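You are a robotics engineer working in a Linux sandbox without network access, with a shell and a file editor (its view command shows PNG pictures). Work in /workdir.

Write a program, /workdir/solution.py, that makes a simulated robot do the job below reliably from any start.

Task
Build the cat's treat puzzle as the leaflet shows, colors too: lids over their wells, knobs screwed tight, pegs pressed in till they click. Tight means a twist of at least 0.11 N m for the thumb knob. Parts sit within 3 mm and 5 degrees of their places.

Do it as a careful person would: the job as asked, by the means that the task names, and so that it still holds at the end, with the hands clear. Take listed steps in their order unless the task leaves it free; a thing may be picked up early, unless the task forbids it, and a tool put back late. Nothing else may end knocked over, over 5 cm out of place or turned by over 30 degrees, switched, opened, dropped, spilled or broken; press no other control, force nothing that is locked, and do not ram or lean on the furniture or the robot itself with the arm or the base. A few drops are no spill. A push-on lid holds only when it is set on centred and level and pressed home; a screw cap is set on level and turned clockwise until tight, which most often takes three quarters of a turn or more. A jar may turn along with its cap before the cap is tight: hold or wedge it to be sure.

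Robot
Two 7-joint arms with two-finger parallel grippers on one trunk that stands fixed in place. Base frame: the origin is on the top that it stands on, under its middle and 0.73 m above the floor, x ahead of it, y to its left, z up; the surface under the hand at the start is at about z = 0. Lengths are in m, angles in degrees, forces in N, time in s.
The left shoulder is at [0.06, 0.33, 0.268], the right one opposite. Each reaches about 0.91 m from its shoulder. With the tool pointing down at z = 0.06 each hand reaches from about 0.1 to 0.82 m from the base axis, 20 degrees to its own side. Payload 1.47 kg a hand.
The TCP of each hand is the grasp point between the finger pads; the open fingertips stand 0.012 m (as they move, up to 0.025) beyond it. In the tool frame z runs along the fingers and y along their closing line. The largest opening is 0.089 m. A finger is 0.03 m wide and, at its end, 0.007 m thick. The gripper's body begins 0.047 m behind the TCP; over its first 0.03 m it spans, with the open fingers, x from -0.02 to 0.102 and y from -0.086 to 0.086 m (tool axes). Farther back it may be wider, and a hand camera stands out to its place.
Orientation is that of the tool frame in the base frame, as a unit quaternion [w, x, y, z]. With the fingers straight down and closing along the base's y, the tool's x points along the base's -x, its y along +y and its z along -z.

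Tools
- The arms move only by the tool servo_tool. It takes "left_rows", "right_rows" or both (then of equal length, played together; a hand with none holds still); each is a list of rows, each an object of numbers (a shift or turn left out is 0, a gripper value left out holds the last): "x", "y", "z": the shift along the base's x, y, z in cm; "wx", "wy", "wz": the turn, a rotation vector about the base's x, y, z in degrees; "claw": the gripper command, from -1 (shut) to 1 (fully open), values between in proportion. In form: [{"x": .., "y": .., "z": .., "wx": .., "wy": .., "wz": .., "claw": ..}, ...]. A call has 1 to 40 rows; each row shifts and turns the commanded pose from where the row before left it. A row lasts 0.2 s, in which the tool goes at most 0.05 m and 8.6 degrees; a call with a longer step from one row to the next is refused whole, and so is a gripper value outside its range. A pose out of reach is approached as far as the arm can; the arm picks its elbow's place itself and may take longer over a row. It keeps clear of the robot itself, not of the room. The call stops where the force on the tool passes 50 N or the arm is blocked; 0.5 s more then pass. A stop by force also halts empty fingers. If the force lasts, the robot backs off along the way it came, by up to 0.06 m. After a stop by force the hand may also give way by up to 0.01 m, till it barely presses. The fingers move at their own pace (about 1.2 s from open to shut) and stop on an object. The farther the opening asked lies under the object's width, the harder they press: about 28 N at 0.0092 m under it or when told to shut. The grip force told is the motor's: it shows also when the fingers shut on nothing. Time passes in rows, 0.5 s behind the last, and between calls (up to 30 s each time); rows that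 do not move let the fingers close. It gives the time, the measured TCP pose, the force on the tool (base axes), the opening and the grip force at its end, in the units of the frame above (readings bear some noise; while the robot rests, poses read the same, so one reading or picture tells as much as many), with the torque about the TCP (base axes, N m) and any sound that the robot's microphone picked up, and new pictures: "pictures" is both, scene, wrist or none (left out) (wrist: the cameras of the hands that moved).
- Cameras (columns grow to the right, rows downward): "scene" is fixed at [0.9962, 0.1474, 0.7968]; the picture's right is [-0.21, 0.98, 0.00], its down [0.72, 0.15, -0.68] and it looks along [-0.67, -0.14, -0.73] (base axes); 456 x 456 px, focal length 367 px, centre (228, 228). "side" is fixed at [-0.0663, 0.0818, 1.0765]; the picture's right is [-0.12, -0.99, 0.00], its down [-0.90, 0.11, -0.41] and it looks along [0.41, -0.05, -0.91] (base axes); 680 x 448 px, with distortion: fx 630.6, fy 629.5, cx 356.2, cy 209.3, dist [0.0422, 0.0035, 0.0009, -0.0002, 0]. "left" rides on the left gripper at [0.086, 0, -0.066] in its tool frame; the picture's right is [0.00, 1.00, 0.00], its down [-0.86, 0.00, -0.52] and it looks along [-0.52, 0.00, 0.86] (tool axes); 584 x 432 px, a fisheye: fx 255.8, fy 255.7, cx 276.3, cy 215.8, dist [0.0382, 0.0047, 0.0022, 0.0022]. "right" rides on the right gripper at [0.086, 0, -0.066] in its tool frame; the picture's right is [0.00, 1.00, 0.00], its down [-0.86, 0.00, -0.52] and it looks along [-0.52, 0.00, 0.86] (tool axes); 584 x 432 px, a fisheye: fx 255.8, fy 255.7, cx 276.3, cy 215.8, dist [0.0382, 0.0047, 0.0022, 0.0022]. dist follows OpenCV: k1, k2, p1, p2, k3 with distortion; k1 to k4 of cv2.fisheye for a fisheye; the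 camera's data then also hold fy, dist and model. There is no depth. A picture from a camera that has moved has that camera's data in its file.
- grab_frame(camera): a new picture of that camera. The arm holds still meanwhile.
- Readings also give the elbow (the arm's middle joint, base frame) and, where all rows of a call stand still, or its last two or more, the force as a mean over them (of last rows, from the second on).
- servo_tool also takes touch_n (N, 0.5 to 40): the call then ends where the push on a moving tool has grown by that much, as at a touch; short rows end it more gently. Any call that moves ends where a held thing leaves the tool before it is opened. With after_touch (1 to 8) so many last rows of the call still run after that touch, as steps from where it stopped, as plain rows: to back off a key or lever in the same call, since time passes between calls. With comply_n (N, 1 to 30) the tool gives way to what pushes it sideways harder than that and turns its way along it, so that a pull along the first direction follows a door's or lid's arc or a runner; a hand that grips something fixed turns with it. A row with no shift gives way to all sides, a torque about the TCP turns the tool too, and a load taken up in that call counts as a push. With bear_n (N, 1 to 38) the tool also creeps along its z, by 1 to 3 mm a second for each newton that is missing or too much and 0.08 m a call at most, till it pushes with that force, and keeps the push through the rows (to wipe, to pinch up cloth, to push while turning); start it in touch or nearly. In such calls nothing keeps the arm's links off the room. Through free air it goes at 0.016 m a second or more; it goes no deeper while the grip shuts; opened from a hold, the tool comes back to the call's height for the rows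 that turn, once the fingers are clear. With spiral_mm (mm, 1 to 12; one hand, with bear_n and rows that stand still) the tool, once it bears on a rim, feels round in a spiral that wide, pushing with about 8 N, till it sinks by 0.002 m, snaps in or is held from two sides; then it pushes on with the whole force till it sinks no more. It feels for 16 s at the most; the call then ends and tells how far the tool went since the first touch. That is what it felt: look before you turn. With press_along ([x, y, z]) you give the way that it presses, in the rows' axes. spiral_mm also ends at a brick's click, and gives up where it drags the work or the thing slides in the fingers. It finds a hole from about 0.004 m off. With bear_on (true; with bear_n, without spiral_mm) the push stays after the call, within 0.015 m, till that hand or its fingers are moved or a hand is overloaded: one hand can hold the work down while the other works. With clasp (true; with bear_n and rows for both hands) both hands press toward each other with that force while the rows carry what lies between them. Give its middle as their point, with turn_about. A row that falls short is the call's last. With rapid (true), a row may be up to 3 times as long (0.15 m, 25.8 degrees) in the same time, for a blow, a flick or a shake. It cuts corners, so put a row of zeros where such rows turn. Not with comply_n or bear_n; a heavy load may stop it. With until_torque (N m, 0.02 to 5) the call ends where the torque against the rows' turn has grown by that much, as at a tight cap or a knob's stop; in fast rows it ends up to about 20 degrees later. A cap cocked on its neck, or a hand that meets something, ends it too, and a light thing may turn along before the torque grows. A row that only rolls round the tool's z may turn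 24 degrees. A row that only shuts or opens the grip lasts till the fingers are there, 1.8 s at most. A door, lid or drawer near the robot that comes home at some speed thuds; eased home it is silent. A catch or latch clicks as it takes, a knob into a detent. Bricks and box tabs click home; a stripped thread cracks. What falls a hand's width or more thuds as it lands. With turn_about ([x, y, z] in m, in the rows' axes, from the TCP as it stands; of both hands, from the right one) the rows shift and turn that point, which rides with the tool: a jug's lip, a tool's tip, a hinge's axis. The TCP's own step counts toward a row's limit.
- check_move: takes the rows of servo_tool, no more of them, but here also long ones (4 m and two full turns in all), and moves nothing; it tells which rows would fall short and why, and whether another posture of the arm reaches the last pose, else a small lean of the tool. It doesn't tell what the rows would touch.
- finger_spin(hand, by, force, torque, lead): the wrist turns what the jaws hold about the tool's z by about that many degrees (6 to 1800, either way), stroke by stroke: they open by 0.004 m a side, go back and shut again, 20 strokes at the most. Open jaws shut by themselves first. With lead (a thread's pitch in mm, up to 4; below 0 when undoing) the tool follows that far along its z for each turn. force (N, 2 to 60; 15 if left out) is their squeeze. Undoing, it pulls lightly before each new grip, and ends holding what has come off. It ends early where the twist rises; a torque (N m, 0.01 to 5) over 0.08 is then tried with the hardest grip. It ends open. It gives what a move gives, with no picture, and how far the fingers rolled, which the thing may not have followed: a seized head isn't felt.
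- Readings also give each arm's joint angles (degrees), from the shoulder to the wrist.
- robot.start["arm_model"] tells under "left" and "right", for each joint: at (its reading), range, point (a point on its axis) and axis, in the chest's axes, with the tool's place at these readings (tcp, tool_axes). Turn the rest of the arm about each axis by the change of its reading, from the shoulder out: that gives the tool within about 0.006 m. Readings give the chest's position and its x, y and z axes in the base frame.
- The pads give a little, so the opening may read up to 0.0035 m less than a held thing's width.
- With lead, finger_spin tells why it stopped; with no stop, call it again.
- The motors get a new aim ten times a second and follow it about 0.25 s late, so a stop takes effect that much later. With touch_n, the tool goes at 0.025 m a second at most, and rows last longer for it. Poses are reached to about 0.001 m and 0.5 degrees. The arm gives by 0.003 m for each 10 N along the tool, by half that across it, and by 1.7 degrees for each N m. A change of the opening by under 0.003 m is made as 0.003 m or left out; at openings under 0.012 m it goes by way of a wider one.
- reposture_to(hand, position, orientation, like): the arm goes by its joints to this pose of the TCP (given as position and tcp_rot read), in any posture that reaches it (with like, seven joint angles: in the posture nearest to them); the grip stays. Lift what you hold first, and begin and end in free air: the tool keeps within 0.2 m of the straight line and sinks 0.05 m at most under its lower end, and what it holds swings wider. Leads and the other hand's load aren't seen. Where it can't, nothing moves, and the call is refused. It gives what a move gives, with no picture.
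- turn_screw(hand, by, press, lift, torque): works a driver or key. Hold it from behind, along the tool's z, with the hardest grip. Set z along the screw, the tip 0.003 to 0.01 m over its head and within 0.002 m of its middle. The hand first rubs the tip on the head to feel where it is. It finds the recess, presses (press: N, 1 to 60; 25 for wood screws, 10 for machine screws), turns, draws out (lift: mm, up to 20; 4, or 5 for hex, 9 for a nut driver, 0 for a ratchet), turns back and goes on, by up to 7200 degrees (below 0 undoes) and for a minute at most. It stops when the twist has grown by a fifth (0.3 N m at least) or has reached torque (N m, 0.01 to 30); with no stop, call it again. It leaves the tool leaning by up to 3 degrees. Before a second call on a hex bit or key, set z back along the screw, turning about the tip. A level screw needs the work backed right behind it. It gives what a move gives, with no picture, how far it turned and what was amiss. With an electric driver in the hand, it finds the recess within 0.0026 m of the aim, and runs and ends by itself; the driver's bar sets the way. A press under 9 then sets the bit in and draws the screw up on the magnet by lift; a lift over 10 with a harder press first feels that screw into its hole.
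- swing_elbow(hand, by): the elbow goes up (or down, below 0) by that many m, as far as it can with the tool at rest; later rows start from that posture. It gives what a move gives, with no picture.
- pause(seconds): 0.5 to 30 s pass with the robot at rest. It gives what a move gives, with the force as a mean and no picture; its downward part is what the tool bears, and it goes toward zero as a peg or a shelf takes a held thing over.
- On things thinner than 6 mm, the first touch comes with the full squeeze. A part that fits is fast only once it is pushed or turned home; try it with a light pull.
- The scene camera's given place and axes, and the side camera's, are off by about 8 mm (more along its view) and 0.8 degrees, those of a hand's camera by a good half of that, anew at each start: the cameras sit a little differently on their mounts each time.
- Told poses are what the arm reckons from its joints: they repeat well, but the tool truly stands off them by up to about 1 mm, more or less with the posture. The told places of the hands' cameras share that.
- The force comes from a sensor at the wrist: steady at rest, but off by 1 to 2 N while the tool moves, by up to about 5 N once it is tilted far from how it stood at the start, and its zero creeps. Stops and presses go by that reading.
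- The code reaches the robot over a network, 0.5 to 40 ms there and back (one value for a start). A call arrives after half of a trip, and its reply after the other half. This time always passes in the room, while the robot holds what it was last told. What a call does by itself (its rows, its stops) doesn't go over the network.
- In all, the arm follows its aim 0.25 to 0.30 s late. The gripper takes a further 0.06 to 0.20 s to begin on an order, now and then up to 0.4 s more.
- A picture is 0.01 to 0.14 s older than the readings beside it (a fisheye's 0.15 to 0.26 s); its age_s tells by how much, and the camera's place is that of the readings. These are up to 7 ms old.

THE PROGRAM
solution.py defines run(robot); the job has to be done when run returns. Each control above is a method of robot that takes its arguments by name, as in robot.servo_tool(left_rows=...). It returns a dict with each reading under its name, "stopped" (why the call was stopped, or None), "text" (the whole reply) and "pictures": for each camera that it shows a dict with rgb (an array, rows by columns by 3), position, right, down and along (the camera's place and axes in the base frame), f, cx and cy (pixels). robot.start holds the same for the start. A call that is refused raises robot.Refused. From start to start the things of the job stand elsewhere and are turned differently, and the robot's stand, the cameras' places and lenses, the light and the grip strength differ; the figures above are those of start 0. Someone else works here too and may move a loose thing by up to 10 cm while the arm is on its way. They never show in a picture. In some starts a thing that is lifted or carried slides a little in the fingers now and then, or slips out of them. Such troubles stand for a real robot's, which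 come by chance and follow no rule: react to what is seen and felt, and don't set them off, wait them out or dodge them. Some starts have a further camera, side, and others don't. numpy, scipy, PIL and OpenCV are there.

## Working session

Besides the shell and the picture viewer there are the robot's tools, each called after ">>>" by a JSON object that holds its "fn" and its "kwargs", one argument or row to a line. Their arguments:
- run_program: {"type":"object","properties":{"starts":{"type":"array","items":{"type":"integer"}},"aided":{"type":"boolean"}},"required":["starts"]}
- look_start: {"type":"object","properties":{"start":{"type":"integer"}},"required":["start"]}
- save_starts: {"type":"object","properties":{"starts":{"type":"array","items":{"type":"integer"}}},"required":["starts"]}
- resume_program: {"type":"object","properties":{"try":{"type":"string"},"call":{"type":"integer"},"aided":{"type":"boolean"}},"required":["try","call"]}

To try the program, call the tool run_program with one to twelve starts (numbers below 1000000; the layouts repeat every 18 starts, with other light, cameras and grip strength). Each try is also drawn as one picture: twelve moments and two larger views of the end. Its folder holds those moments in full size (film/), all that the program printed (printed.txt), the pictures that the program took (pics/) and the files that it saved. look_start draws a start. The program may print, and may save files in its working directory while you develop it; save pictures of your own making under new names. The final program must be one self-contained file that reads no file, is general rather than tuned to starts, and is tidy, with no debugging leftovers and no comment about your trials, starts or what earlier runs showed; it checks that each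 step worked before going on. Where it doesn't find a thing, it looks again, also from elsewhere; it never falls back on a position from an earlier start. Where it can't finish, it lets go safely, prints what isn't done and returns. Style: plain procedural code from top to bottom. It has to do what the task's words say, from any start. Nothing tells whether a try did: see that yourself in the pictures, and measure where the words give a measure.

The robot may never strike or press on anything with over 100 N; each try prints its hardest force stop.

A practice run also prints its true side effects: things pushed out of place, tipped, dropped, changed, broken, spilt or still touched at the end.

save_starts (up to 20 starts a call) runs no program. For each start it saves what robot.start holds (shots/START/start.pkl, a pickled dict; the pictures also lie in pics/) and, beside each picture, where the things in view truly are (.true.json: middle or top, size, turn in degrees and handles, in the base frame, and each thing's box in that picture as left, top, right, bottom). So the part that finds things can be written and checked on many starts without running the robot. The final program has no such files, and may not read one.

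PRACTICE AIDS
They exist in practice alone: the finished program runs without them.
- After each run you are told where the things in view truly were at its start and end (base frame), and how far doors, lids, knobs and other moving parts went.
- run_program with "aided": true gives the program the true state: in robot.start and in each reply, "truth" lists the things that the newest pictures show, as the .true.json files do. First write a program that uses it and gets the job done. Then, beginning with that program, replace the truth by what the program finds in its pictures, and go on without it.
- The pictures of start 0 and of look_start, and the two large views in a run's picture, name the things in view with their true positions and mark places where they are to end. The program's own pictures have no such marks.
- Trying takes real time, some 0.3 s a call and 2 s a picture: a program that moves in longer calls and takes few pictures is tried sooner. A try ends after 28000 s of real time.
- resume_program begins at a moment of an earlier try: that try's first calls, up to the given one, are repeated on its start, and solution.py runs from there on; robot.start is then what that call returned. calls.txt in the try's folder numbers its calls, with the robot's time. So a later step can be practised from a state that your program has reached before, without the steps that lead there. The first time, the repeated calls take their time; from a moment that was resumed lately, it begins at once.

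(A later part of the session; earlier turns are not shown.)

```bash
cd /workdir/w; cat src/60_grasp.py
```

```text
# ---------------------------------------------------------------- choosing a grasp
# A grasp is the tool's pose in the part's frame. It serves to "build" the part in, to "pass" it to
# the other hand, to "tip" it by a quarter turn, or only to "move" it to where a better one is possible.
# Its "down" is the direction in the tool frame that is to be vertical when the part is put down.

def grasp_at(rotation, tip, width, use, cost, down=-UP):
    return {"pose": (tip - rotation[:, 2] * fingertip(width), rotation), "width": width, "use": use, "cost": cost,
            "down": rotation.T @ down}


def grasps_from_above(shape):
    for yaws, tip, width, cost in shape["holds"]:
        leans = [(pitch, 0) for pitch in (20, -20, 35, -35, -45)] + [(0, 0.011), (0, -0.011)] * (tip[0] >= 0)
        for yaw in yaws:
            for higher in (0.0, 0.002, 0.004):
                yield grasp_at(pointing(yaw), tip + higher * UP, width, "build", cost + 100 * higher)
            yield grasp_at(pointing(yaw), np.r_[tip[:2], shape["height"] - 0.007], width, "move", cost + 2)
            for pitch, aside in leans:
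                rotation = pointing(yaw, pitch)
                higher = PAD_HALF * abs(np.sin(np.radians(pitch)))
                yield grasp_at(rotation, tip + higher * UP + aside * rotation[:, 0], width, "move",
                               cost + 1.5 + abs(pitch) / 100)


def slanting_grasps(shape, way, slant):
    """Tool orientations and fingertip places, slanting this way, that are off the floor both with the part
    standing and with it lying on that side."""
    for pitch in (slant, -slant):
        rotation = pointing(heading(way * pitch), pitch)
        sine, cosine = np.abs(rotation[2, [0, 2]])
        reach = min(shape["width"] / 2 - PAD_HALF * cosine - 0.001, 0.007)
        yield rotation, (PAD_HALF * sine + 0.001) * UP + reach * way


def grasps_on_head(shape):
    for way in ring(1.0, count=24):
        for rotation, tip in slanting_grasps(shape, way, 30):
            yield grasp_at(ON_HEAD @ rotation, ON_HEAD @ tip + shape["height"] * UP, shape["width"], "tip", 1,
                           ON_HEAD @ way)
        yield grasp_at(ON_HEAD @ pointing(heading(way)), 0.007 * UP, shape["width"], "move", 2, UP)


def pad_cover(shape, rotation, tip):
    """How much of the length of a lying part's body the pads cover."""
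    heights = np.vstack([points for _, points in shape["body"]])[:, 2]
    local = (np.arange(heights.min(), heights.max() - 0.003, 0.001)[:, None] * UP - tip) @ rotation
    return 0.001 * ((np.abs(local[:, 0]) < PAD_HALF) & (local[:, 2] < -0.002)).sum()


def grasps_when_lying(shape, down):
    """Grasps across the part and from end to end; down is the vertical in the part's frame."""
    length, width = shape["height"], shape["width"]
    is_round = shape["solids"][0][2]
    yaw = heading(down) if is_round else 90 * np.round(heading(down) / 90)
    down = turn(0, 0, yaw)[:, 0]
    for roll, end in itertools.product((0, 15, -15, 30, -30) if is_round else (0,), (1, -1)):
        inward = turn(0, 0, roll) @ down
        across = np.array([-end * UP, np.cross(inward, -end * UP), inward]).T
        lengthwise = np.array([np.cross(end * UP, inward), end * UP, inward]).T
        if end > 0 and not shape["waists"]:
            for rotation, tip in slanting_grasps(shape, inward, 60):
                yield grasp_at(rotation, tip, width, "tip", abs(roll) / 60)
        for reach in (0.007, 0.005, 0.003):
            cost = abs(roll) / 60 + 80 * (0.007 - reach)
            for k, waist in enumerate(shape["waists"]):
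                yield grasp_at(across, waist * UP + reach * inward, width, "pass", cost + 0.1 * k + 0.1 * (end < 0), down)
            for share, pitch in itertools.product((0.05, 0.2, 0.4, 0.65, 0.85, 1.0), (0, 20, -20, 35, -35)):
                rotation, tip = across @ turn(0, pitch, 0), share * length * UP + (reach - abs(pitch) / 4000) * inward
                if pad_cover(shape, rotation, tip) > 0.007:
                    yield grasp_at(rotation, tip, width, "move", cost + 1.5 + abs(share - 0.5) + abs(pitch) / 200, down)
            for aside in (0, 0.006, -0.006, 0.011, -0.011) if length < 0.07 else ():
                tip = length / 2 * UP + reach * inward + aside * lengthwise[:, 0]
                yield grasp_at(lengthwise, tip, length, "move", cost + 1.5 + 20 * abs(aside), down)


def grasps_of(part):
    shape, down = KINDS[part["kind"]], -part["pose"][1][2]
    grasps = (grasps_from_above(shape) if down[2] < -0.7 else grasps_on_head(shape) if down[2] > 0.7
              else grasps_when_lying(shape, down))
    return sorted(grasps, key=lambda grasp: grasp["cost"])


def room_to_grasp(tool, width, gap, floors, bodies):
    """The least room that the hand has on its way in and while its fingers shut."""
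    opened = placed(tool, hand_points(min(width + 2 * gap, FULL_OPENING)))
    shut = placed(tool, hand_points(width))
    room = min(clearance(shut, floors, 0.01) + FLOOR_CREDIT, clearance(shut, bodies, 0.01))
    for back in (0.0, 0.02, 0.04, STAND_OFF):
        if room > 0:
            points = opened - back * tool[1][:, 2]
            room = min(room, clearance(points, floors, 0.01) + FLOOR_CREDIT, clearance(points, bodies, 0.01))
    return room


def best_grasp(hand, part, step, like=None, within=180):
    """The best grasp that is clear and in reach, with its opening and its whole cost, or None.

    It is turned like the given pose of the tool if possible, and within so many degrees in any case.
    """
    floors, bodies = ground(), surroundings(hand, part)[3:]
    own = solids_of(part)
    best = None
    for grasp in grasps_of(part):
        if best is not None and grasp["cost"] > best["cost"]:
            break
        tool = chained(part["pose"], grasp["pose"])
        if tool[1][2, 2] > -0.7 or like is not None and turn_apart(tool, like) > within:
            continue
        for gap in (0.006, 0.003):
            opening = min(grasp["width"] + 2 * gap, FULL_OPENING)
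            room = room_to_grasp(tool, grasp["width"], gap, floors, bodies)
            if clearance(placed(tool, hand_points(opening)), own, 0.002) < 0.002:
                continue
            cost = grasp["cost"] + 200 * max(0.0, 0.006 - room) + 80 * (0.006 - gap)
            cost += sum(close_to(tool, failed, 0.006, 20) for failed in state["failed grasps"])
            if room < LEAST_ROOM or best is not None and cost > best["cost"]:
                continue
            posture = min(posture_room(hand, tool), posture_room(hand, backed(tool, STAND_OFF)))
            cost += effort(hand, tool) / 600 if like is None else turn_apart(tool, like) / 300
            cost += 0.03 * max(0.0, 15 - posture)
            if posture < 4 or best is not None and cost > best["cost"]:
                continue
            if grasp["use"] == "build" and len(KINDS[part["kind"]]["turns"]) < 3:
                if not seatings(hand, dict(part, grip=inverse(grasp["pose"])), step, opening):
                    continue
            best = dict(grasp, opening=opening, cost=cost, room=room)
    return best


def seatings(hand, part, step, opening):
    """The turns of the part in its seat at which the hand is clear and in reach, the best first."""
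    bodies = surroundings(hand, part)[3:]
    options = []
    for yaw in KINDS[part["kind"]]["turns"]:
        seat = chained(step["seat"], (np.zeros(3), turn(0, 0, yaw)))
        tool = chained(chained(state["base"], seat), inverse(part["grip"]))
        room = clearance(placed(tool, hand_points(min(opening, FULL_OPENING))), bodies, 0.012)
        posture = posture_room(hand, tool)
        if room > 0.003 and posture > 6:
            options.append((effort(hand, tool) / 300 + 100 * (0.012 - room) + 0.02 * max(0.0, 30 - posture), seat))
    return [seat for _, seat in sorted(options, key=lambda option: option[0])]


# ---------------------------------------------------------------- picking up and putting down

def follow(hand):
    """Keeps the held part's pose up with its hand's."""
    part = state["held"][hand]
    part["pose"] = chained(tool_pose(hand), part["grip"])
    return part


def holding(hand):
    """Whether the hand still holds its part. One that has slipped out counts as missing, last seen there."""
    if hand in state["held"] and opening_of(hand) < follow(hand)["width"] - 0.006:
        part = state["held"].pop(hand)
        state["lost at"] = middle_of(part)
        forget(part)
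    return hand in state["held"]


def let_go(hand, gap=0.004):
    """Opens the fingers and draws the hand back."""
    part = follow(hand)
    del state["held"][hand]
    set_opening(hand, part["width"] + 2 * gap)
    move(hand, backed(tool_pose(hand), STAND_OFF), step=0.015)


def lift(hand, height):
    """Lifts the held part; tells whether it came. Off the base it is eased out gently, lest that come along."""
    if floor_under(middle_of(follow(hand))) < state["base"][0][2] - 0.005:
        return not move(hand, shifted(tool_pose(hand), height * UP), step=0.008)
    top = tool_pose(hand)[0][2] + height
    for force in (TOUCH, TOUCH, 2 * TOUCH):
        play(hand, [{}] * 4, comply_n=2)
        if not move(hand, shifted(tool_pose(hand), (top - tool_pose(hand)[0][2]) * UP), step=0.004, touch_n=force):
            return True
    return False


def close_on(hand, part, grasp):
    """Goes in along the fingers, by touch, and shuts them; tells whether the part is between them."""
    tool = chained(part["pose"], grasp["pose"])
    away = (tool[0] - tool_pose(hand)[0]) @ tool[1][:, 2]
    settle(hand, backed(tool, away))
    if move(hand, tool, step=0.005, touch_n=TOUCH):
        move(hand, backed(tool_pose(hand), 0.001))
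    if near(hand, tool, 0.0045, 3):
        set_opening(hand, 0)
        if -0.005 < opening_of(hand) - grasp["width"] < 0.004:
            part.update(grip=chained(inverse(tool_pose(hand)), part["pose"]), width=grasp["width"],
                        down=grasp["down"])
            part["grip"][0][1] = inverse(grasp["pose"])[0][1]
            state["held"][hand] = part
            return True
        set_opening(hand, grasp["opening"])
    move(hand, backed(tool_pose(hand), STAND_OFF), step=0.015)
    return False


def at_rest(part):
    """The nearest pose in which the part rests level on what is under it."""
    middle = middle_of(part)
    return resting(part["kind"], levelled(part["kind"], part["pose"][1]), np.r_[middle[:2], floor_under(middle)])


def confirmed(part, views):
    """Measures the part anew; tells whether it and its neighbours are where they were."""
    fit = best_fit(part, views)
    level = fitted(dict(part, pose=at_rest(fit)), views, slack=LEVEL_SLACK)
    if level["score"] > fit["score"] - (0.06 if len(leans_at(middle_of(fit))) == 1 else 0.01):
        fit = level
    if convincing(fit):
        part.update(pose=fit["pose"], score=fit["score"])
    else:
        doubt(part)
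    notice(views[-1], but=part)
    return state["lost at"] is None


def pick(hand, part, step, grasp):
    """Measures the part from two sides and takes it; gives the grasp that holds it, or None."""
    park(OTHER[hand])
    tool = backed(chained(part["pose"], grasp["pose"]), STAND_OFF)
    first = look_at(hand, middle_of(part), 0.15 + KINDS[part["kind"]]["height"] / 2, ignored=[part], apart_from=tool)
    if first is None or not confirmed(part, [first]):
        return None
    grasp = best_grasp(hand, part, step, like=tool)
    if grasp is None:
        return None
    tool = backed(chained(part["pose"], grasp["pose"]), STAND_OFF)
    if not travel(hand, tool, grasp["opening"]) or not confirmed(part, [first, shoot(hand)]):
        return None
    grasp = best_grasp(hand, part, step, like=tool, within=32)
    if grasp is None:
        return None
    if abs(grasp["opening"] - opening_of(hand)) > 0.002:
        set_opening(hand, grasp["opening"])
    tool = chained(part["pose"], grasp["pose"])
    if close_on(hand, part, grasp) and not lift(hand, 0.025) and holding(hand):
        let_go(hand)
    if holding(hand):
        return grasp
    state["failed grasps"].append(tool)
    return None


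def free_places(hand):
    """Poses of the held part on a free stretch of the mat, well within reach, the best first.

    A part that is being tipped is turned only so far that it topples the rest of the way by itself.
    """
    part, tool = follow(hand), tool_pose(hand)
    rotation = levelled(part["kind"], turn_onto(tool[1] @ part["down"], -UP) @ part["pose"][1])
    fingers = rotation @ part["grip"][1][2]
    if angle_between(fingers, -UP) > 50:
        rotation = turn(22 * unit(np.cross(fingers, -UP))) @ rotation
    points, bodies = hand_points(min(part["width"] + 0.008, FULL_OPENING)), surroundings(hand)[2:]
    places = []
    for x, y in itertools.product(np.arange(-0.14, 0.07, 0.02), np.arange(-0.34, 0.35, 0.02)):
        spot = placed(state["board"], (x, y, 0))
        cramped = any(np.linalg.norm((spot - shoulder)[:2]) < SHOULDER_ROOM for shoulder in state["shoulder"].values())
        for yaw in range(-180, 180, 45):
            pose = resting(part["kind"], turn(0, 0, yaw) @ rotation, spot)
            free = clearance(placed(pose, KINDS[part["kind"]]["outline"]), bodies, 0.03)
            if free > 0.015:
                places.append((np.linalg.norm(spot - middle_of(part)) + abs(yaw) / 900 - 10 * free + cramped, pose))
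    for _, pose in sorted(places, key=lambda place: place[0]):
        tool = chained(pose, inverse(part["grip"]))
        if clearance(placed(tool, points), bodies, 0.01) >= 0.01 and posture_room(hand, tool) > 10:
            yield pose


def handy_places(hand, step):
    """Poses of the hand at which to put its part down, those first from which it can well be taken again."""
    part, spare = follow(hand), []
    for pose in itertools.islice(free_places(hand), 40):
        grasp = best_grasp(hand, dict(part, pose=at_rest(dict(part, pose=pose))), step)
        if grasp is not None and grasp["use"] != "move":
            yield chained(pose, inverse(part["grip"]))
        else:
            spare.append(chained(pose, inverse(part["grip"])))
    yield from spare


def put_down(hand, step):
    """Sets the held part on a free stretch of the mat, by touch, or failing that on what is under it."""
    part = state["held"][hand]
    for tool in [*itertools.islice(handy_places(hand, step), 6), None]:
        arrived = tool is None or travel(hand, shifted(tool, 0.015 * UP))
        if holding(hand) and arrived:
            depth = placed(part["pose"], KINDS[part["kind"]]["outline"])[:, 2].min() + 0.01
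            touched = move(hand, shifted(tool_pose(hand), -depth * UP), step=0.004, touch_n=TOUCH)
            if holding(hand) and (touched or tool is None):
                let_go(hand)
                part["pose"] = at_rest(part)
        if not holding(hand):
            return


# ---------------------------------------------------------------- from hand to hand

def measure_grip(hand, view):
    """Measures how the part sits between the fingers, slid or swung; tells whether the picture shows it there."""
    part, tool = follow(hand), tool_pose(hand)
    yaw_slack = 10 if part["kind"] in ("lid", "drum") else 0.3
    fit, swung = (fitted_across(part, view, tool[1], (0.003, 0.001, 0.3, swing, yaw_slack)) for swing in (0.3, 10))
    afresh = [fitted(dict(part, pose=shifted(part["pose"], tool[1] @ (x, 0, z))), [view], (8, 4, 3, 2),
                     (0.01, 0.001, 0.01, 0.3, 10, yaw_slack), (tool[1], tool[1]))
              for x, z in itertools.product((0, -0.008, 0.008), (0, -0.007, 0.007, -0.014, 0.014))]
    far = max(afresh, key=score_of)
    if far["score"] > max(LEAST_SCORE, afresh[0]["score"] + 0.07, swung["score"] + 0.07):
        fit = far
        part["pose"] = far["pose"]
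    elif swung["score"] > max(LEAST_SCORE, fit["score"] + 0.06) and 3 < turn_apart(fit["pose"], swung["pose"]) < 15:
        part["pose"] = swung["pose"]
    elif fit["score"] > LEAST_SCORE:
        moved, sight = middle_of(fit) - middle_of(part), middle_of(fit) - view["pose"][0]
        slide = moved - sight * (moved @ tool[1][:, 0]) / (sight @ tool[1][:, 0])
        part["pose"] = shifted(fit["pose"], slide - moved if slide[2] < -0.002 else -moved / 2)
    part["grip"] = chained(inverse(tool), part["pose"])
    return max(fit["score"], swung["score"]) > 0.6 * LEAST_SCORE


def taking_grasp(part):
    """The grasp from above, with the camera on the side away from the hand that holds the part."""
    yaws, tip, width, _ = KINDS[part["kind"]]["holds"][0]
    away = part["grip"][1][2]
    yaw = heading(-away) if len(yaws) > 4 else min(yaws, key=lambda yaw: -pointing(yaw)[:, 0] @ away)
    return dict(grasp_at(pointing(yaw), np.array(tip), width, "build", 0), opening=width + 0.014)


def meetings(giver, grasp):
    """Poses of the giving hand at which both hands meet in a V, low over the mat, the best first."""
    taker, part = OTHER[giver], follow(giver)
    holds = {giver: inverse(part["grip"]), taker: grasp["pose"]}
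    first, second = (holds[hand][1][:, 2] for hand in (giver, taker))
    up, over = -unit(first + second), unit(first - second)
    bodies = ground() + obstacles()
    for z, y, x, (yaw, lean) in itertools.product(np.arange(0.07, 0.21, 0.02), (0.28, 0.32, 0.24), (0.02, -0.02),
                                                  ((-15, 10), (-25, 0), (0, 20))):
        toward = turn(0, 0, yaw * SIDE[taker]) @ state["board"][1][:, 1] * SIDE[taker]
        hinge = np.cross(toward, UP)
        rotation = turn(lean * hinge) @ np.array([hinge, toward, UP]).T @ np.array([np.cross(over, up), over, up])
        pose = (placed(state["board"], (x, SIDE[giver] * y, z)) - rotation @ KINDS[part["kind"]]["middle"], rotation)
        tools = [(hand, backed(chained(pose, holds[hand]), back)) for hand in HANDS for back in (0, STAND_OFF)]
        if (all(clearance(placed(tool, hand_points(grasp["opening"])), bodies, 0.015) >= 0.015 for _, tool in tools)
                and all(posture_room(hand, tool) > 12 for hand, tool in tools)):
            yield chained(pose, holds[giver])


def foot_first(part, view, axes):
    """Whether the picture shows the part the other way round. A peg's foot is hidden, and was plain to see before."""
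    ways = [UPRIGHT] if "peg" in part["kind"] else [UPRIGHT, ON_HEAD, *KINDS[part["kind"]]["alike"]]
    return max(ways, key=lambda way: fitted_across(turned(part, way), view, axes)["evidence"])[2, 2] < 0


def hand_over(giver):
    """Passes the held part to the other hand, head first; tells whether that one has it."""
    taker, part = OTHER[giver], state["held"][giver]
    for tool in itertools.islice(meetings(giver, taking_grasp(part)), 3):
        arrived = travel(giver, tool)
        if not holding(giver):
            break
        if not (arrived and measure_grip(giver, shoot(giver))):
            continue
        grasp = taking_grasp(part)
        if travel(taker, backed(chained(part["pose"], grasp["pose"]), STAND_OFF), grasp["opening"]):
            view, grip = shoot(taker), part["grip"]
            if not holding(giver):
                break
            if foot_first(part, view, tool_pose(taker)[1]):
                part.update(grip=chained(inverse(tool_pose(giver)), turned(part, ON_HEAD)["pose"]), ends_known=True)
                break
            fit = fitted_across(part, view, tool_pose(taker)[1])
            part["pose"] = fit["pose"]
            if fit["score"] > LEAST_SCORE and close_on(taker, part, grasp):
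                del state["held"][giver]
                set_opening(giver, part["width"] + 0.016)
                move(giver, backed(tool_pose(giver), STAND_OFF), step=0.015)
                park(giver)
                return holding(taker)
            part["grip"] = grip
        park(taker)
        if not holding(giver):
            break
    park(taker)
    return False
```

```bash
cd /workdir/w; cat src/70_build.py
```

```text
# ---------------------------------------------------------------- building in

def set_base(pose):
    state["base"] = pose
    for part in state["parts"]:
        if "seat" in part:
            part["pose"] = chained(pose, part["seat"])


def measure_base(views):
    """Measures the base anew where enough of it shows; tells whether it is where it should be."""
    rims, usable = rims_of(BASE), [open_pixels(view, parts=state["parts"]) for view in views]
    stiffness = np.array([300, 300, 2e3, 3e3, 3e3, 60])
    pose, edges = fit_rims(views, state["base"], rims, usable, (6, 4, 3, 2), stiffness)
    shown = sum((sampled(mask, pixels_of(view, placed(pose, rims[0]))) > 0.99).sum()
                for view, mask in zip(views, usable))
    matched = sum(len(found[0]) for found in edges)
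    agreed = matched >= max(LEAST_EDGES, 0.3 * shown) and np.linalg.norm(pose[0] - state["base"][0]) < 0.006
    if agreed:
        set_base(pose)
    return agreed or shown < 3 * LEAST_EDGES


def find_base_again(hand):
    """Looks for the base from high up, after it has been moved."""
    position, yaw = state["base"][0], heading(state["base"][1][:, 0])
    view = look_at(hand, position, 0.3, pitches=(-20,))
    if view is not None:
        before = state["base"]
        set_base(match_plate(view, BASE, position, 0.12, yaw + np.arange(-30, 31, 2), [position[2]])[0])
        if not measure_base([view]):
            set_base(before)


def seat_pose(hand, seat):
    """The tool's pose that puts the held part in the seat."""
    return chained(chained(state["base"], seat), inverse(state["held"][hand]["grip"]))


def line_up(hand, step):
    """Brings the part just over its seat, by the camera; gives the seat with the part's turn in it, or None."""
    part, tried = follow(hand), []
    for _ in range(5):
        seats = [seat for seat in seatings(hand, part, step, part["width"] + 0.008)
                 if all(turn_apart(seat, other) > 40 for other in tried)]
        if not seats:
            return None
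        over = (step["engage"] + HOVER) * UP
        seat = next((seat for seat in seats if near(hand, shifted(seat_pose(hand, seat), over), 0.03, 6)), seats[0])
        hover = shifted(seat_pose(hand, seat), over)
        if near(hand, hover, 0.015, 6):
            settle(hand, hover)
        arrived = near(hand, hover) or travel(hand, hover)
        if not holding(hand):
            return None
        view = shoot(hand)
        if not (arrived and measure_grip(hand, view)):
            tried.append(seat)
        elif not measure_base([view]):
            find_base_again(hand)
        elif near(hand, shifted(seat_pose(hand, seat), over), 0.004, 4):
            settle(hand, shifted(seat_pose(hand, seat), (step["engage"] + 0.003) * UP))
            return seat
        if not holding(hand):
            return None
    return None


def height_over(hand, goal):
    return tool_pose(hand)[0][2] - goal[0][2]


def lower_in(hand, seat, step):
    """Lowers the part by touch, feeling round for the way in where it meets a rim; tells whether it is in."""
    goal, halfway = seat_pose(hand, seat), (step["stop"] + step["engage"]) / 2
    move(hand, shifted(tool_pose(hand), -(height_over(hand, goal) + 0.004) * UP), step=0.003, touch_n=TOUCH)
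    if holding(hand) and height_over(hand, goal) > step["stop"] + 0.0015:
        push(hand, SEATING_FORCE)
    if holding(hand) and halfway < height_over(hand, goal) < step["engage"] + 0.01:
        play(hand, [{}] * 5, bear_n=SEATING_FORCE, press_along=[0, 0, -1], spiral_mm=4)
    return holding(hand) and height_over(hand, goal) < halfway + 0.001


def screw_tight(hand):
    """Turns the held knob till it is tight; tells whether it ran down its whole thread first. If not, undoes it."""
    thread, rolled = 360 * (THREAD_START - KNOB_SEAT) / KNOB_LEAD, 0.0
    while rolled < 1.5 * thread:
        reply = command("finger_spin", hand=hand, by=900, lead=1000 * KNOB_LEAD, torque=KNOB_TORQUE)
        rolled += max(reply["fingers rolled"], 100)
        if reply["stopped"]:
            if "torque" in reply["stopped"] and rolled > 0.7 * thread:
                return True
            break
    for _ in range(2 + int(rolled / 900)):
        if command("finger_spin", hand=hand, by=-900, lead=-1000 * KNOB_LEAD, force=40)["stopped"]:
            break
    set_opening(hand, 0)
    return False


def press_home(hand, part):
    """Presses on the head of a peg in its hole with the shut fingertips; tells whether it has clicked."""
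    rotation = pointing(heading(-tool_pose(hand)[1][:, 0]))
    for _ in range(3):
        if "snap" in state["heard"]:
            break
        home = (placed(part["pose"], (0, 0, KINDS[part["kind"]]["height"])) + fingertip(0) * UP, rotation)
        set_opening(hand, 0)
        settle(hand, shifted(home, (TENON + 0.002) * UP))
        touched = move(hand, shifted(home, -0.003 * UP), step=0.003, touch_n=TOUCH)
        height = height_over(hand, home)
        if touched and height < CLICK_TRAVEL + 0.003:
            push(hand, CLICK_FORCE)
        move(hand, shifted(home, 0.04 * UP), step=0.01)
        set_opening(hand, part["width"] + 0.03)
        measure_base([shoot(hand)])
        if not touched or not 0.001 < height < CLICK_TRAVEL + 0.003:
            return "snap" in state["heard"] or bool(touched) and height < 0.001 and sits_right(hand, part)
    return "snap" in state["heard"]


def sits_right(hand, part):
    """Looks at the part from two sides; tells whether it is in its seat, the right way round."""
    views = [shoot(hand)]
    for _ in range(2):
        view = look_at(hand, middle_of(part), 0.15 + KINDS[part["kind"]]["height"] / 2, ignored=[part],
                       apart_from=tool_pose(hand))
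        views += [] if view is None else [view]
        measure_base(views)
        level, free = fitted(part, views, slack=LEVEL_SLACK), best_fit(part, views)
        yaw = turn_between(part["pose"][1], level["pose"][1])[2] * (len(KINDS[part["kind"]]["turns"]) < 3)
        shown = level["score"] > max(0.8 * LEAST_SCORE, free["score"] - 0.12)
        wrong_way = turn_apart(free["pose"], level["pose"]) > 45 and free["evidence"] > level["evidence"] + 8
        if shown and not wrong_way and apart(level, part) < 0.003 and abs(yaw) < 4:
            return True
    return False


def set_in(hand, step):
    """Builds the held part in; tells whether it is in its seat, and fast where it should be."""
    part = state["held"][hand]
    for _ in range(3):
        seat = line_up(hand, step)
        if seat is None:
            return False
        state["heard"] = ""
        inside = lower_in(hand, seat, step) and (part["kind"] != "knob" or screw_tight(hand))
        if inside or not holding(hand) or not lift(hand, step["engage"] + HOVER - height_over(hand, seat_pose(hand, seat))):
            break
    else:
        return False
    if not holding(hand):
        return False
    let_go(hand)
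    part.update(seat=seat, pose=chained(state["base"], seat))
    check = press_home if "peg" in part["kind"] else sits_right
    if (inside or part["kind"] != "knob") and check(hand, part):
        return True
    del part["seat"]
    doubt(part)
    return False


# ---------------------------------------------------------------- keeping the lids over their wells

def stud_under(lid):
    return placed(chained(state["base"], lid["seat"]), (LID_HOLE, 0, 0))


def swing_of(lid, view):
    """How far the lid has swung out of its seat about its stud, or None if the picture does not show it."""
    home, stud, fits = chained(state["base"], lid["seat"]), stud_under(lid), []
    for yaw in sorted(range(-180, 180, 10), key=abs):
        lid["pose"] = swivelled(home, stud, yaw)
        fits.append(fitted(lid, [view], slack=(0.004, 0.004, 0.0001, 0.3, 0.3, 6)))
        if fits[0]["score"] > GOOD_SCORE:
            break
    best = max(fits, key=lambda fit: fit["evidence"])
    swing = wrapped(heading(best["pose"][0] - stud) - heading(home[0] - stud))
    lid["pose"] = swivelled(home, stud, swing if convincing(best) else 0)
    return swing if convincing(best) else None


def lid_pushes(hand, lid, by):
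    """Clear ways to push the lid round its stud with the side of the shut fingers: (cost, the tool's poses)."""
    points, bodies = hand_points(0), surroundings(hand, lid)[3:]
    for way, yaw, lean in itertools.product((90, 110, 130), range(0, 360, 90), (0, 15, 30)):
        outward = lid["pose"][1] @ turn(0, 0, np.sign(by) * way)[:, 0]
        tool = (lid["pose"][0] + 0.045 * outward, turn(lean * np.cross(outward, UP)) @ pointing(heading(outward) + yaw))
        tool = shifted(tool, (tool[0][2] + 0.005 - placed(tool, points)[:, 2].min()) * UP)
        for _ in range(4):
            tool = shifted(tool, -clearance(placed(tool, points), solids_of(lid)) * outward)
        beside = shifted(tool, 0.003 * outward)
        poses = [backed(beside, 0.03), beside] + [swivelled(tool, stud_under(lid), by * k / 3) for k in range(4)]
        room = min(clearance(placed(pose, points), bodies, 0.008) for pose in poses)
        if room > LEAST_ROOM and min(posture_room(hand, beside), posture_room(hand, poses[-1])) > 10:
            yield effort(hand, beside) / 300 + (way + lean) / 100 - 200 * room, poses


def push_lid(hand, lid, by):
    for _, (over, beside, *arc) in sorted(lid_pushes(hand, lid, by), key=lambda option: option[0])[:1]:
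        set_opening(hand, 0)
        if travel(hand, over):
            if not move(hand, beside, step=0.004, touch_n=TOUCH):
                move(hand, *arc, step=0.002, touch_n=TOUCH)
                move(hand, shifted(tool_pose(hand), beside[0] - arc[0][0]))
            move(hand, backed(tool_pose(hand), 0.03), step=0.01)
        set_opening(hand, FULL_OPENING / 2)


def close_lid(lid):
    """Looks at a lid on its stud, and pushes it back if it has left its well; tells whether it is over it."""
    hand = "left" if middle_of(lid)[1] > 0 else "right"
    park(OTHER[hand])
    for _ in range(6):
        view = look_at(hand, middle_of(lid), 0.18, ignored=[lid], apart_from=tool_pose(hand))
        if view is None or not measure_base([view]):
            find_base_again(hand)
        elif (swing := swing_of(lid, view)) is not None:
            if abs(swing) < 2.5:
                return True
            push_lid(hand, lid, np.clip(-swing, -40, 40))
    return False


def close_lids():
    """Tells whether all lids that are built in are over their wells."""
    with contextlib.suppress(*state["faults"]):
        return all([close_lid(part) for part in state["parts"] if part["kind"] == "lid" and "seat" in part])
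    return False


# ---------------------------------------------------------------- the job

def all_known():
    return all(missing(kind, colour) <= 0 for kind in KINDS for colour in KINDS[kind]["colours"])


def search():
    """Looks for missing parts, beginning where one was lost, and keeps high till they are found."""
    for hand in HANDS:
        move(hand, shifted(tool_pose(hand), UP * max(0.0, 0.17 - tool_pose(hand)[0][2])), step=0.02)
    last = state["base"][0] if state["lost at"] is None else np.r_[state["lost at"][:2], floor_under(state["lost at"])]
    state.update({"surveyed": False, "lost at": None})
    spots = [placed(state["board"], (x, y, 0)) for x in (-0.11, 0.11) for y in np.arange(-0.4, 0.41, 0.2)]
    for spot in [last] + sorted(spots, key=lambda spot: np.linalg.norm(spot - last)):
        hand = "left" if spot[1] > 0 else "right"
        park(OTHER[hand])
        views = [look_at(hand, spot, 0.24, pitches=(-25, -10))]
        views.append(look_at(hand, spot, 0.24, pitches=(-25, -10), apart_from=tool_pose(hand)))
        take_stock([view for view in views if view is not None], fallen=True)
        if all_known():
            break
    state["surveyed"] = True


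def choice_for(part, step):
    """The part with the hand and the grasp for it, or None."""
    sideways = placed(inverse(state["board"]), middle_of(part))[1]
    for hand in sorted(HANDS, key=lambda hand: -SIDE[hand] * sideways):
        grasp = best_grasp(hand, part, step)
        if grasp is not None:
            return part, hand, grasp
    return None


def parts_for(step):
    return [part for part in loose_parts(step["kind"], step["colour"]) if not part.get("doubted")]


def easiest(step):
    """The part to take for this step, with the hand and the grasp, or None. One on the base goes first."""
    choices = [choice_for(part, step) for part in parts_for(step)]
    return min((choice for choice in choices if choice is not None), default=None,
               key=lambda choice: choice[2]["cost"] - 1000 * floor_under(middle_of(choice[0])))


def take_and_set(part, hand, grasp, step):
    """Takes the part, passes it on if it lay on its side, and builds it in; tells whether it is in."""
    grasp = pick(hand, part, step, grasp)
    if grasp is not None and grasp["use"] == "pass":
        return hand_over(hand) and set_in(OTHER[hand], step)
    return grasp is not None and grasp["use"] == "build" and set_in(hand, step)


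def make_room(step):
    """Lays aside a loose part that lies close to one needed for this step; tells whether there is one to take."""
    def distance(other):
        return min((apart(other, part) for part in parts_for(step)), default=1.0)

    neighbours = [(part, its) for its in state["steps"] for part in parts_for(its) if 0 < distance(part) < 0.09]
    for part, its in sorted(neighbours, key=lambda neighbour: distance(neighbour[0])):
        if (choice := choice_for(part, its)) is not None:
            _, hand, grasp = choice
            if pick(hand, part, its, grasp) is not None:
                put_down(hand, its)
            return True
    return False


def build(step):
    """Does one step of the leaflet, and puts down what a hand still holds after a try; tells whether it is done."""
    for attempt in range(ATTEMPTS):
        with contextlib.suppress(*state["faults"]):
            if state["lost at"] is not None or not parts_for(step):
                search()
            if attempt == 2:
                close_lids()
            choice = easiest(step)
            if choice is None and not make_room(step):
                return False
            if choice is not None and take_and_set(*choice, step):
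                return True
        for hand in HANDS:
            with contextlib.suppress(*state["faults"]):
                if holding(hand):
                    put_down(hand, step)
    return False


def prepare():
    """Finds the base, the parts and the plan, looking again from elsewhere if need be; gives the steps or None."""
    views = [as_view(hand, state["robot"].start["pictures"][hand]) for hand in HANDS]
    for pitch in (-15, -30, 5, -15):
        with contextlib.suppress(*state["faults"]):
            if find_base(views) and survey():
                plan = read_leaflet("right") or read_leaflet("left")
                if plan is not None:
                    return steps_for(*plan)
        state.update({"parts": [], "surveyed": False})
        for hand in HANDS:
            go(hand, (state["shoulder"][hand] * [1, 0.5, 0] + [0.3, 0, 0.32], pointing(30 * SIDE[hand], pitch)))
        views = [shoot(hand) for hand in HANDS]
    return None


def run(robot):
    begin(robot)
    steps = state["steps"] = prepare()
    if steps is None:
        print("Nothing is done: the puzzle base, its board or the leaflet could not be made out.")
        return
    if not all_known():
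        search()
    for step in 2 * steps:
        if not step["done"] and all(earlier["done"] for earlier in step["after"]):
            step["done"] = build(step)
    if not close_lids():
        print("Not done: a lid was not seen to be over its well.")
    for hand in HANDS:
        park(hand)
    for step in steps:
        if not step["done"]:
            print(f"Not done: the {step['colour']} {step['kind']} at {step['seat'][0][:2]} on the base.")
```

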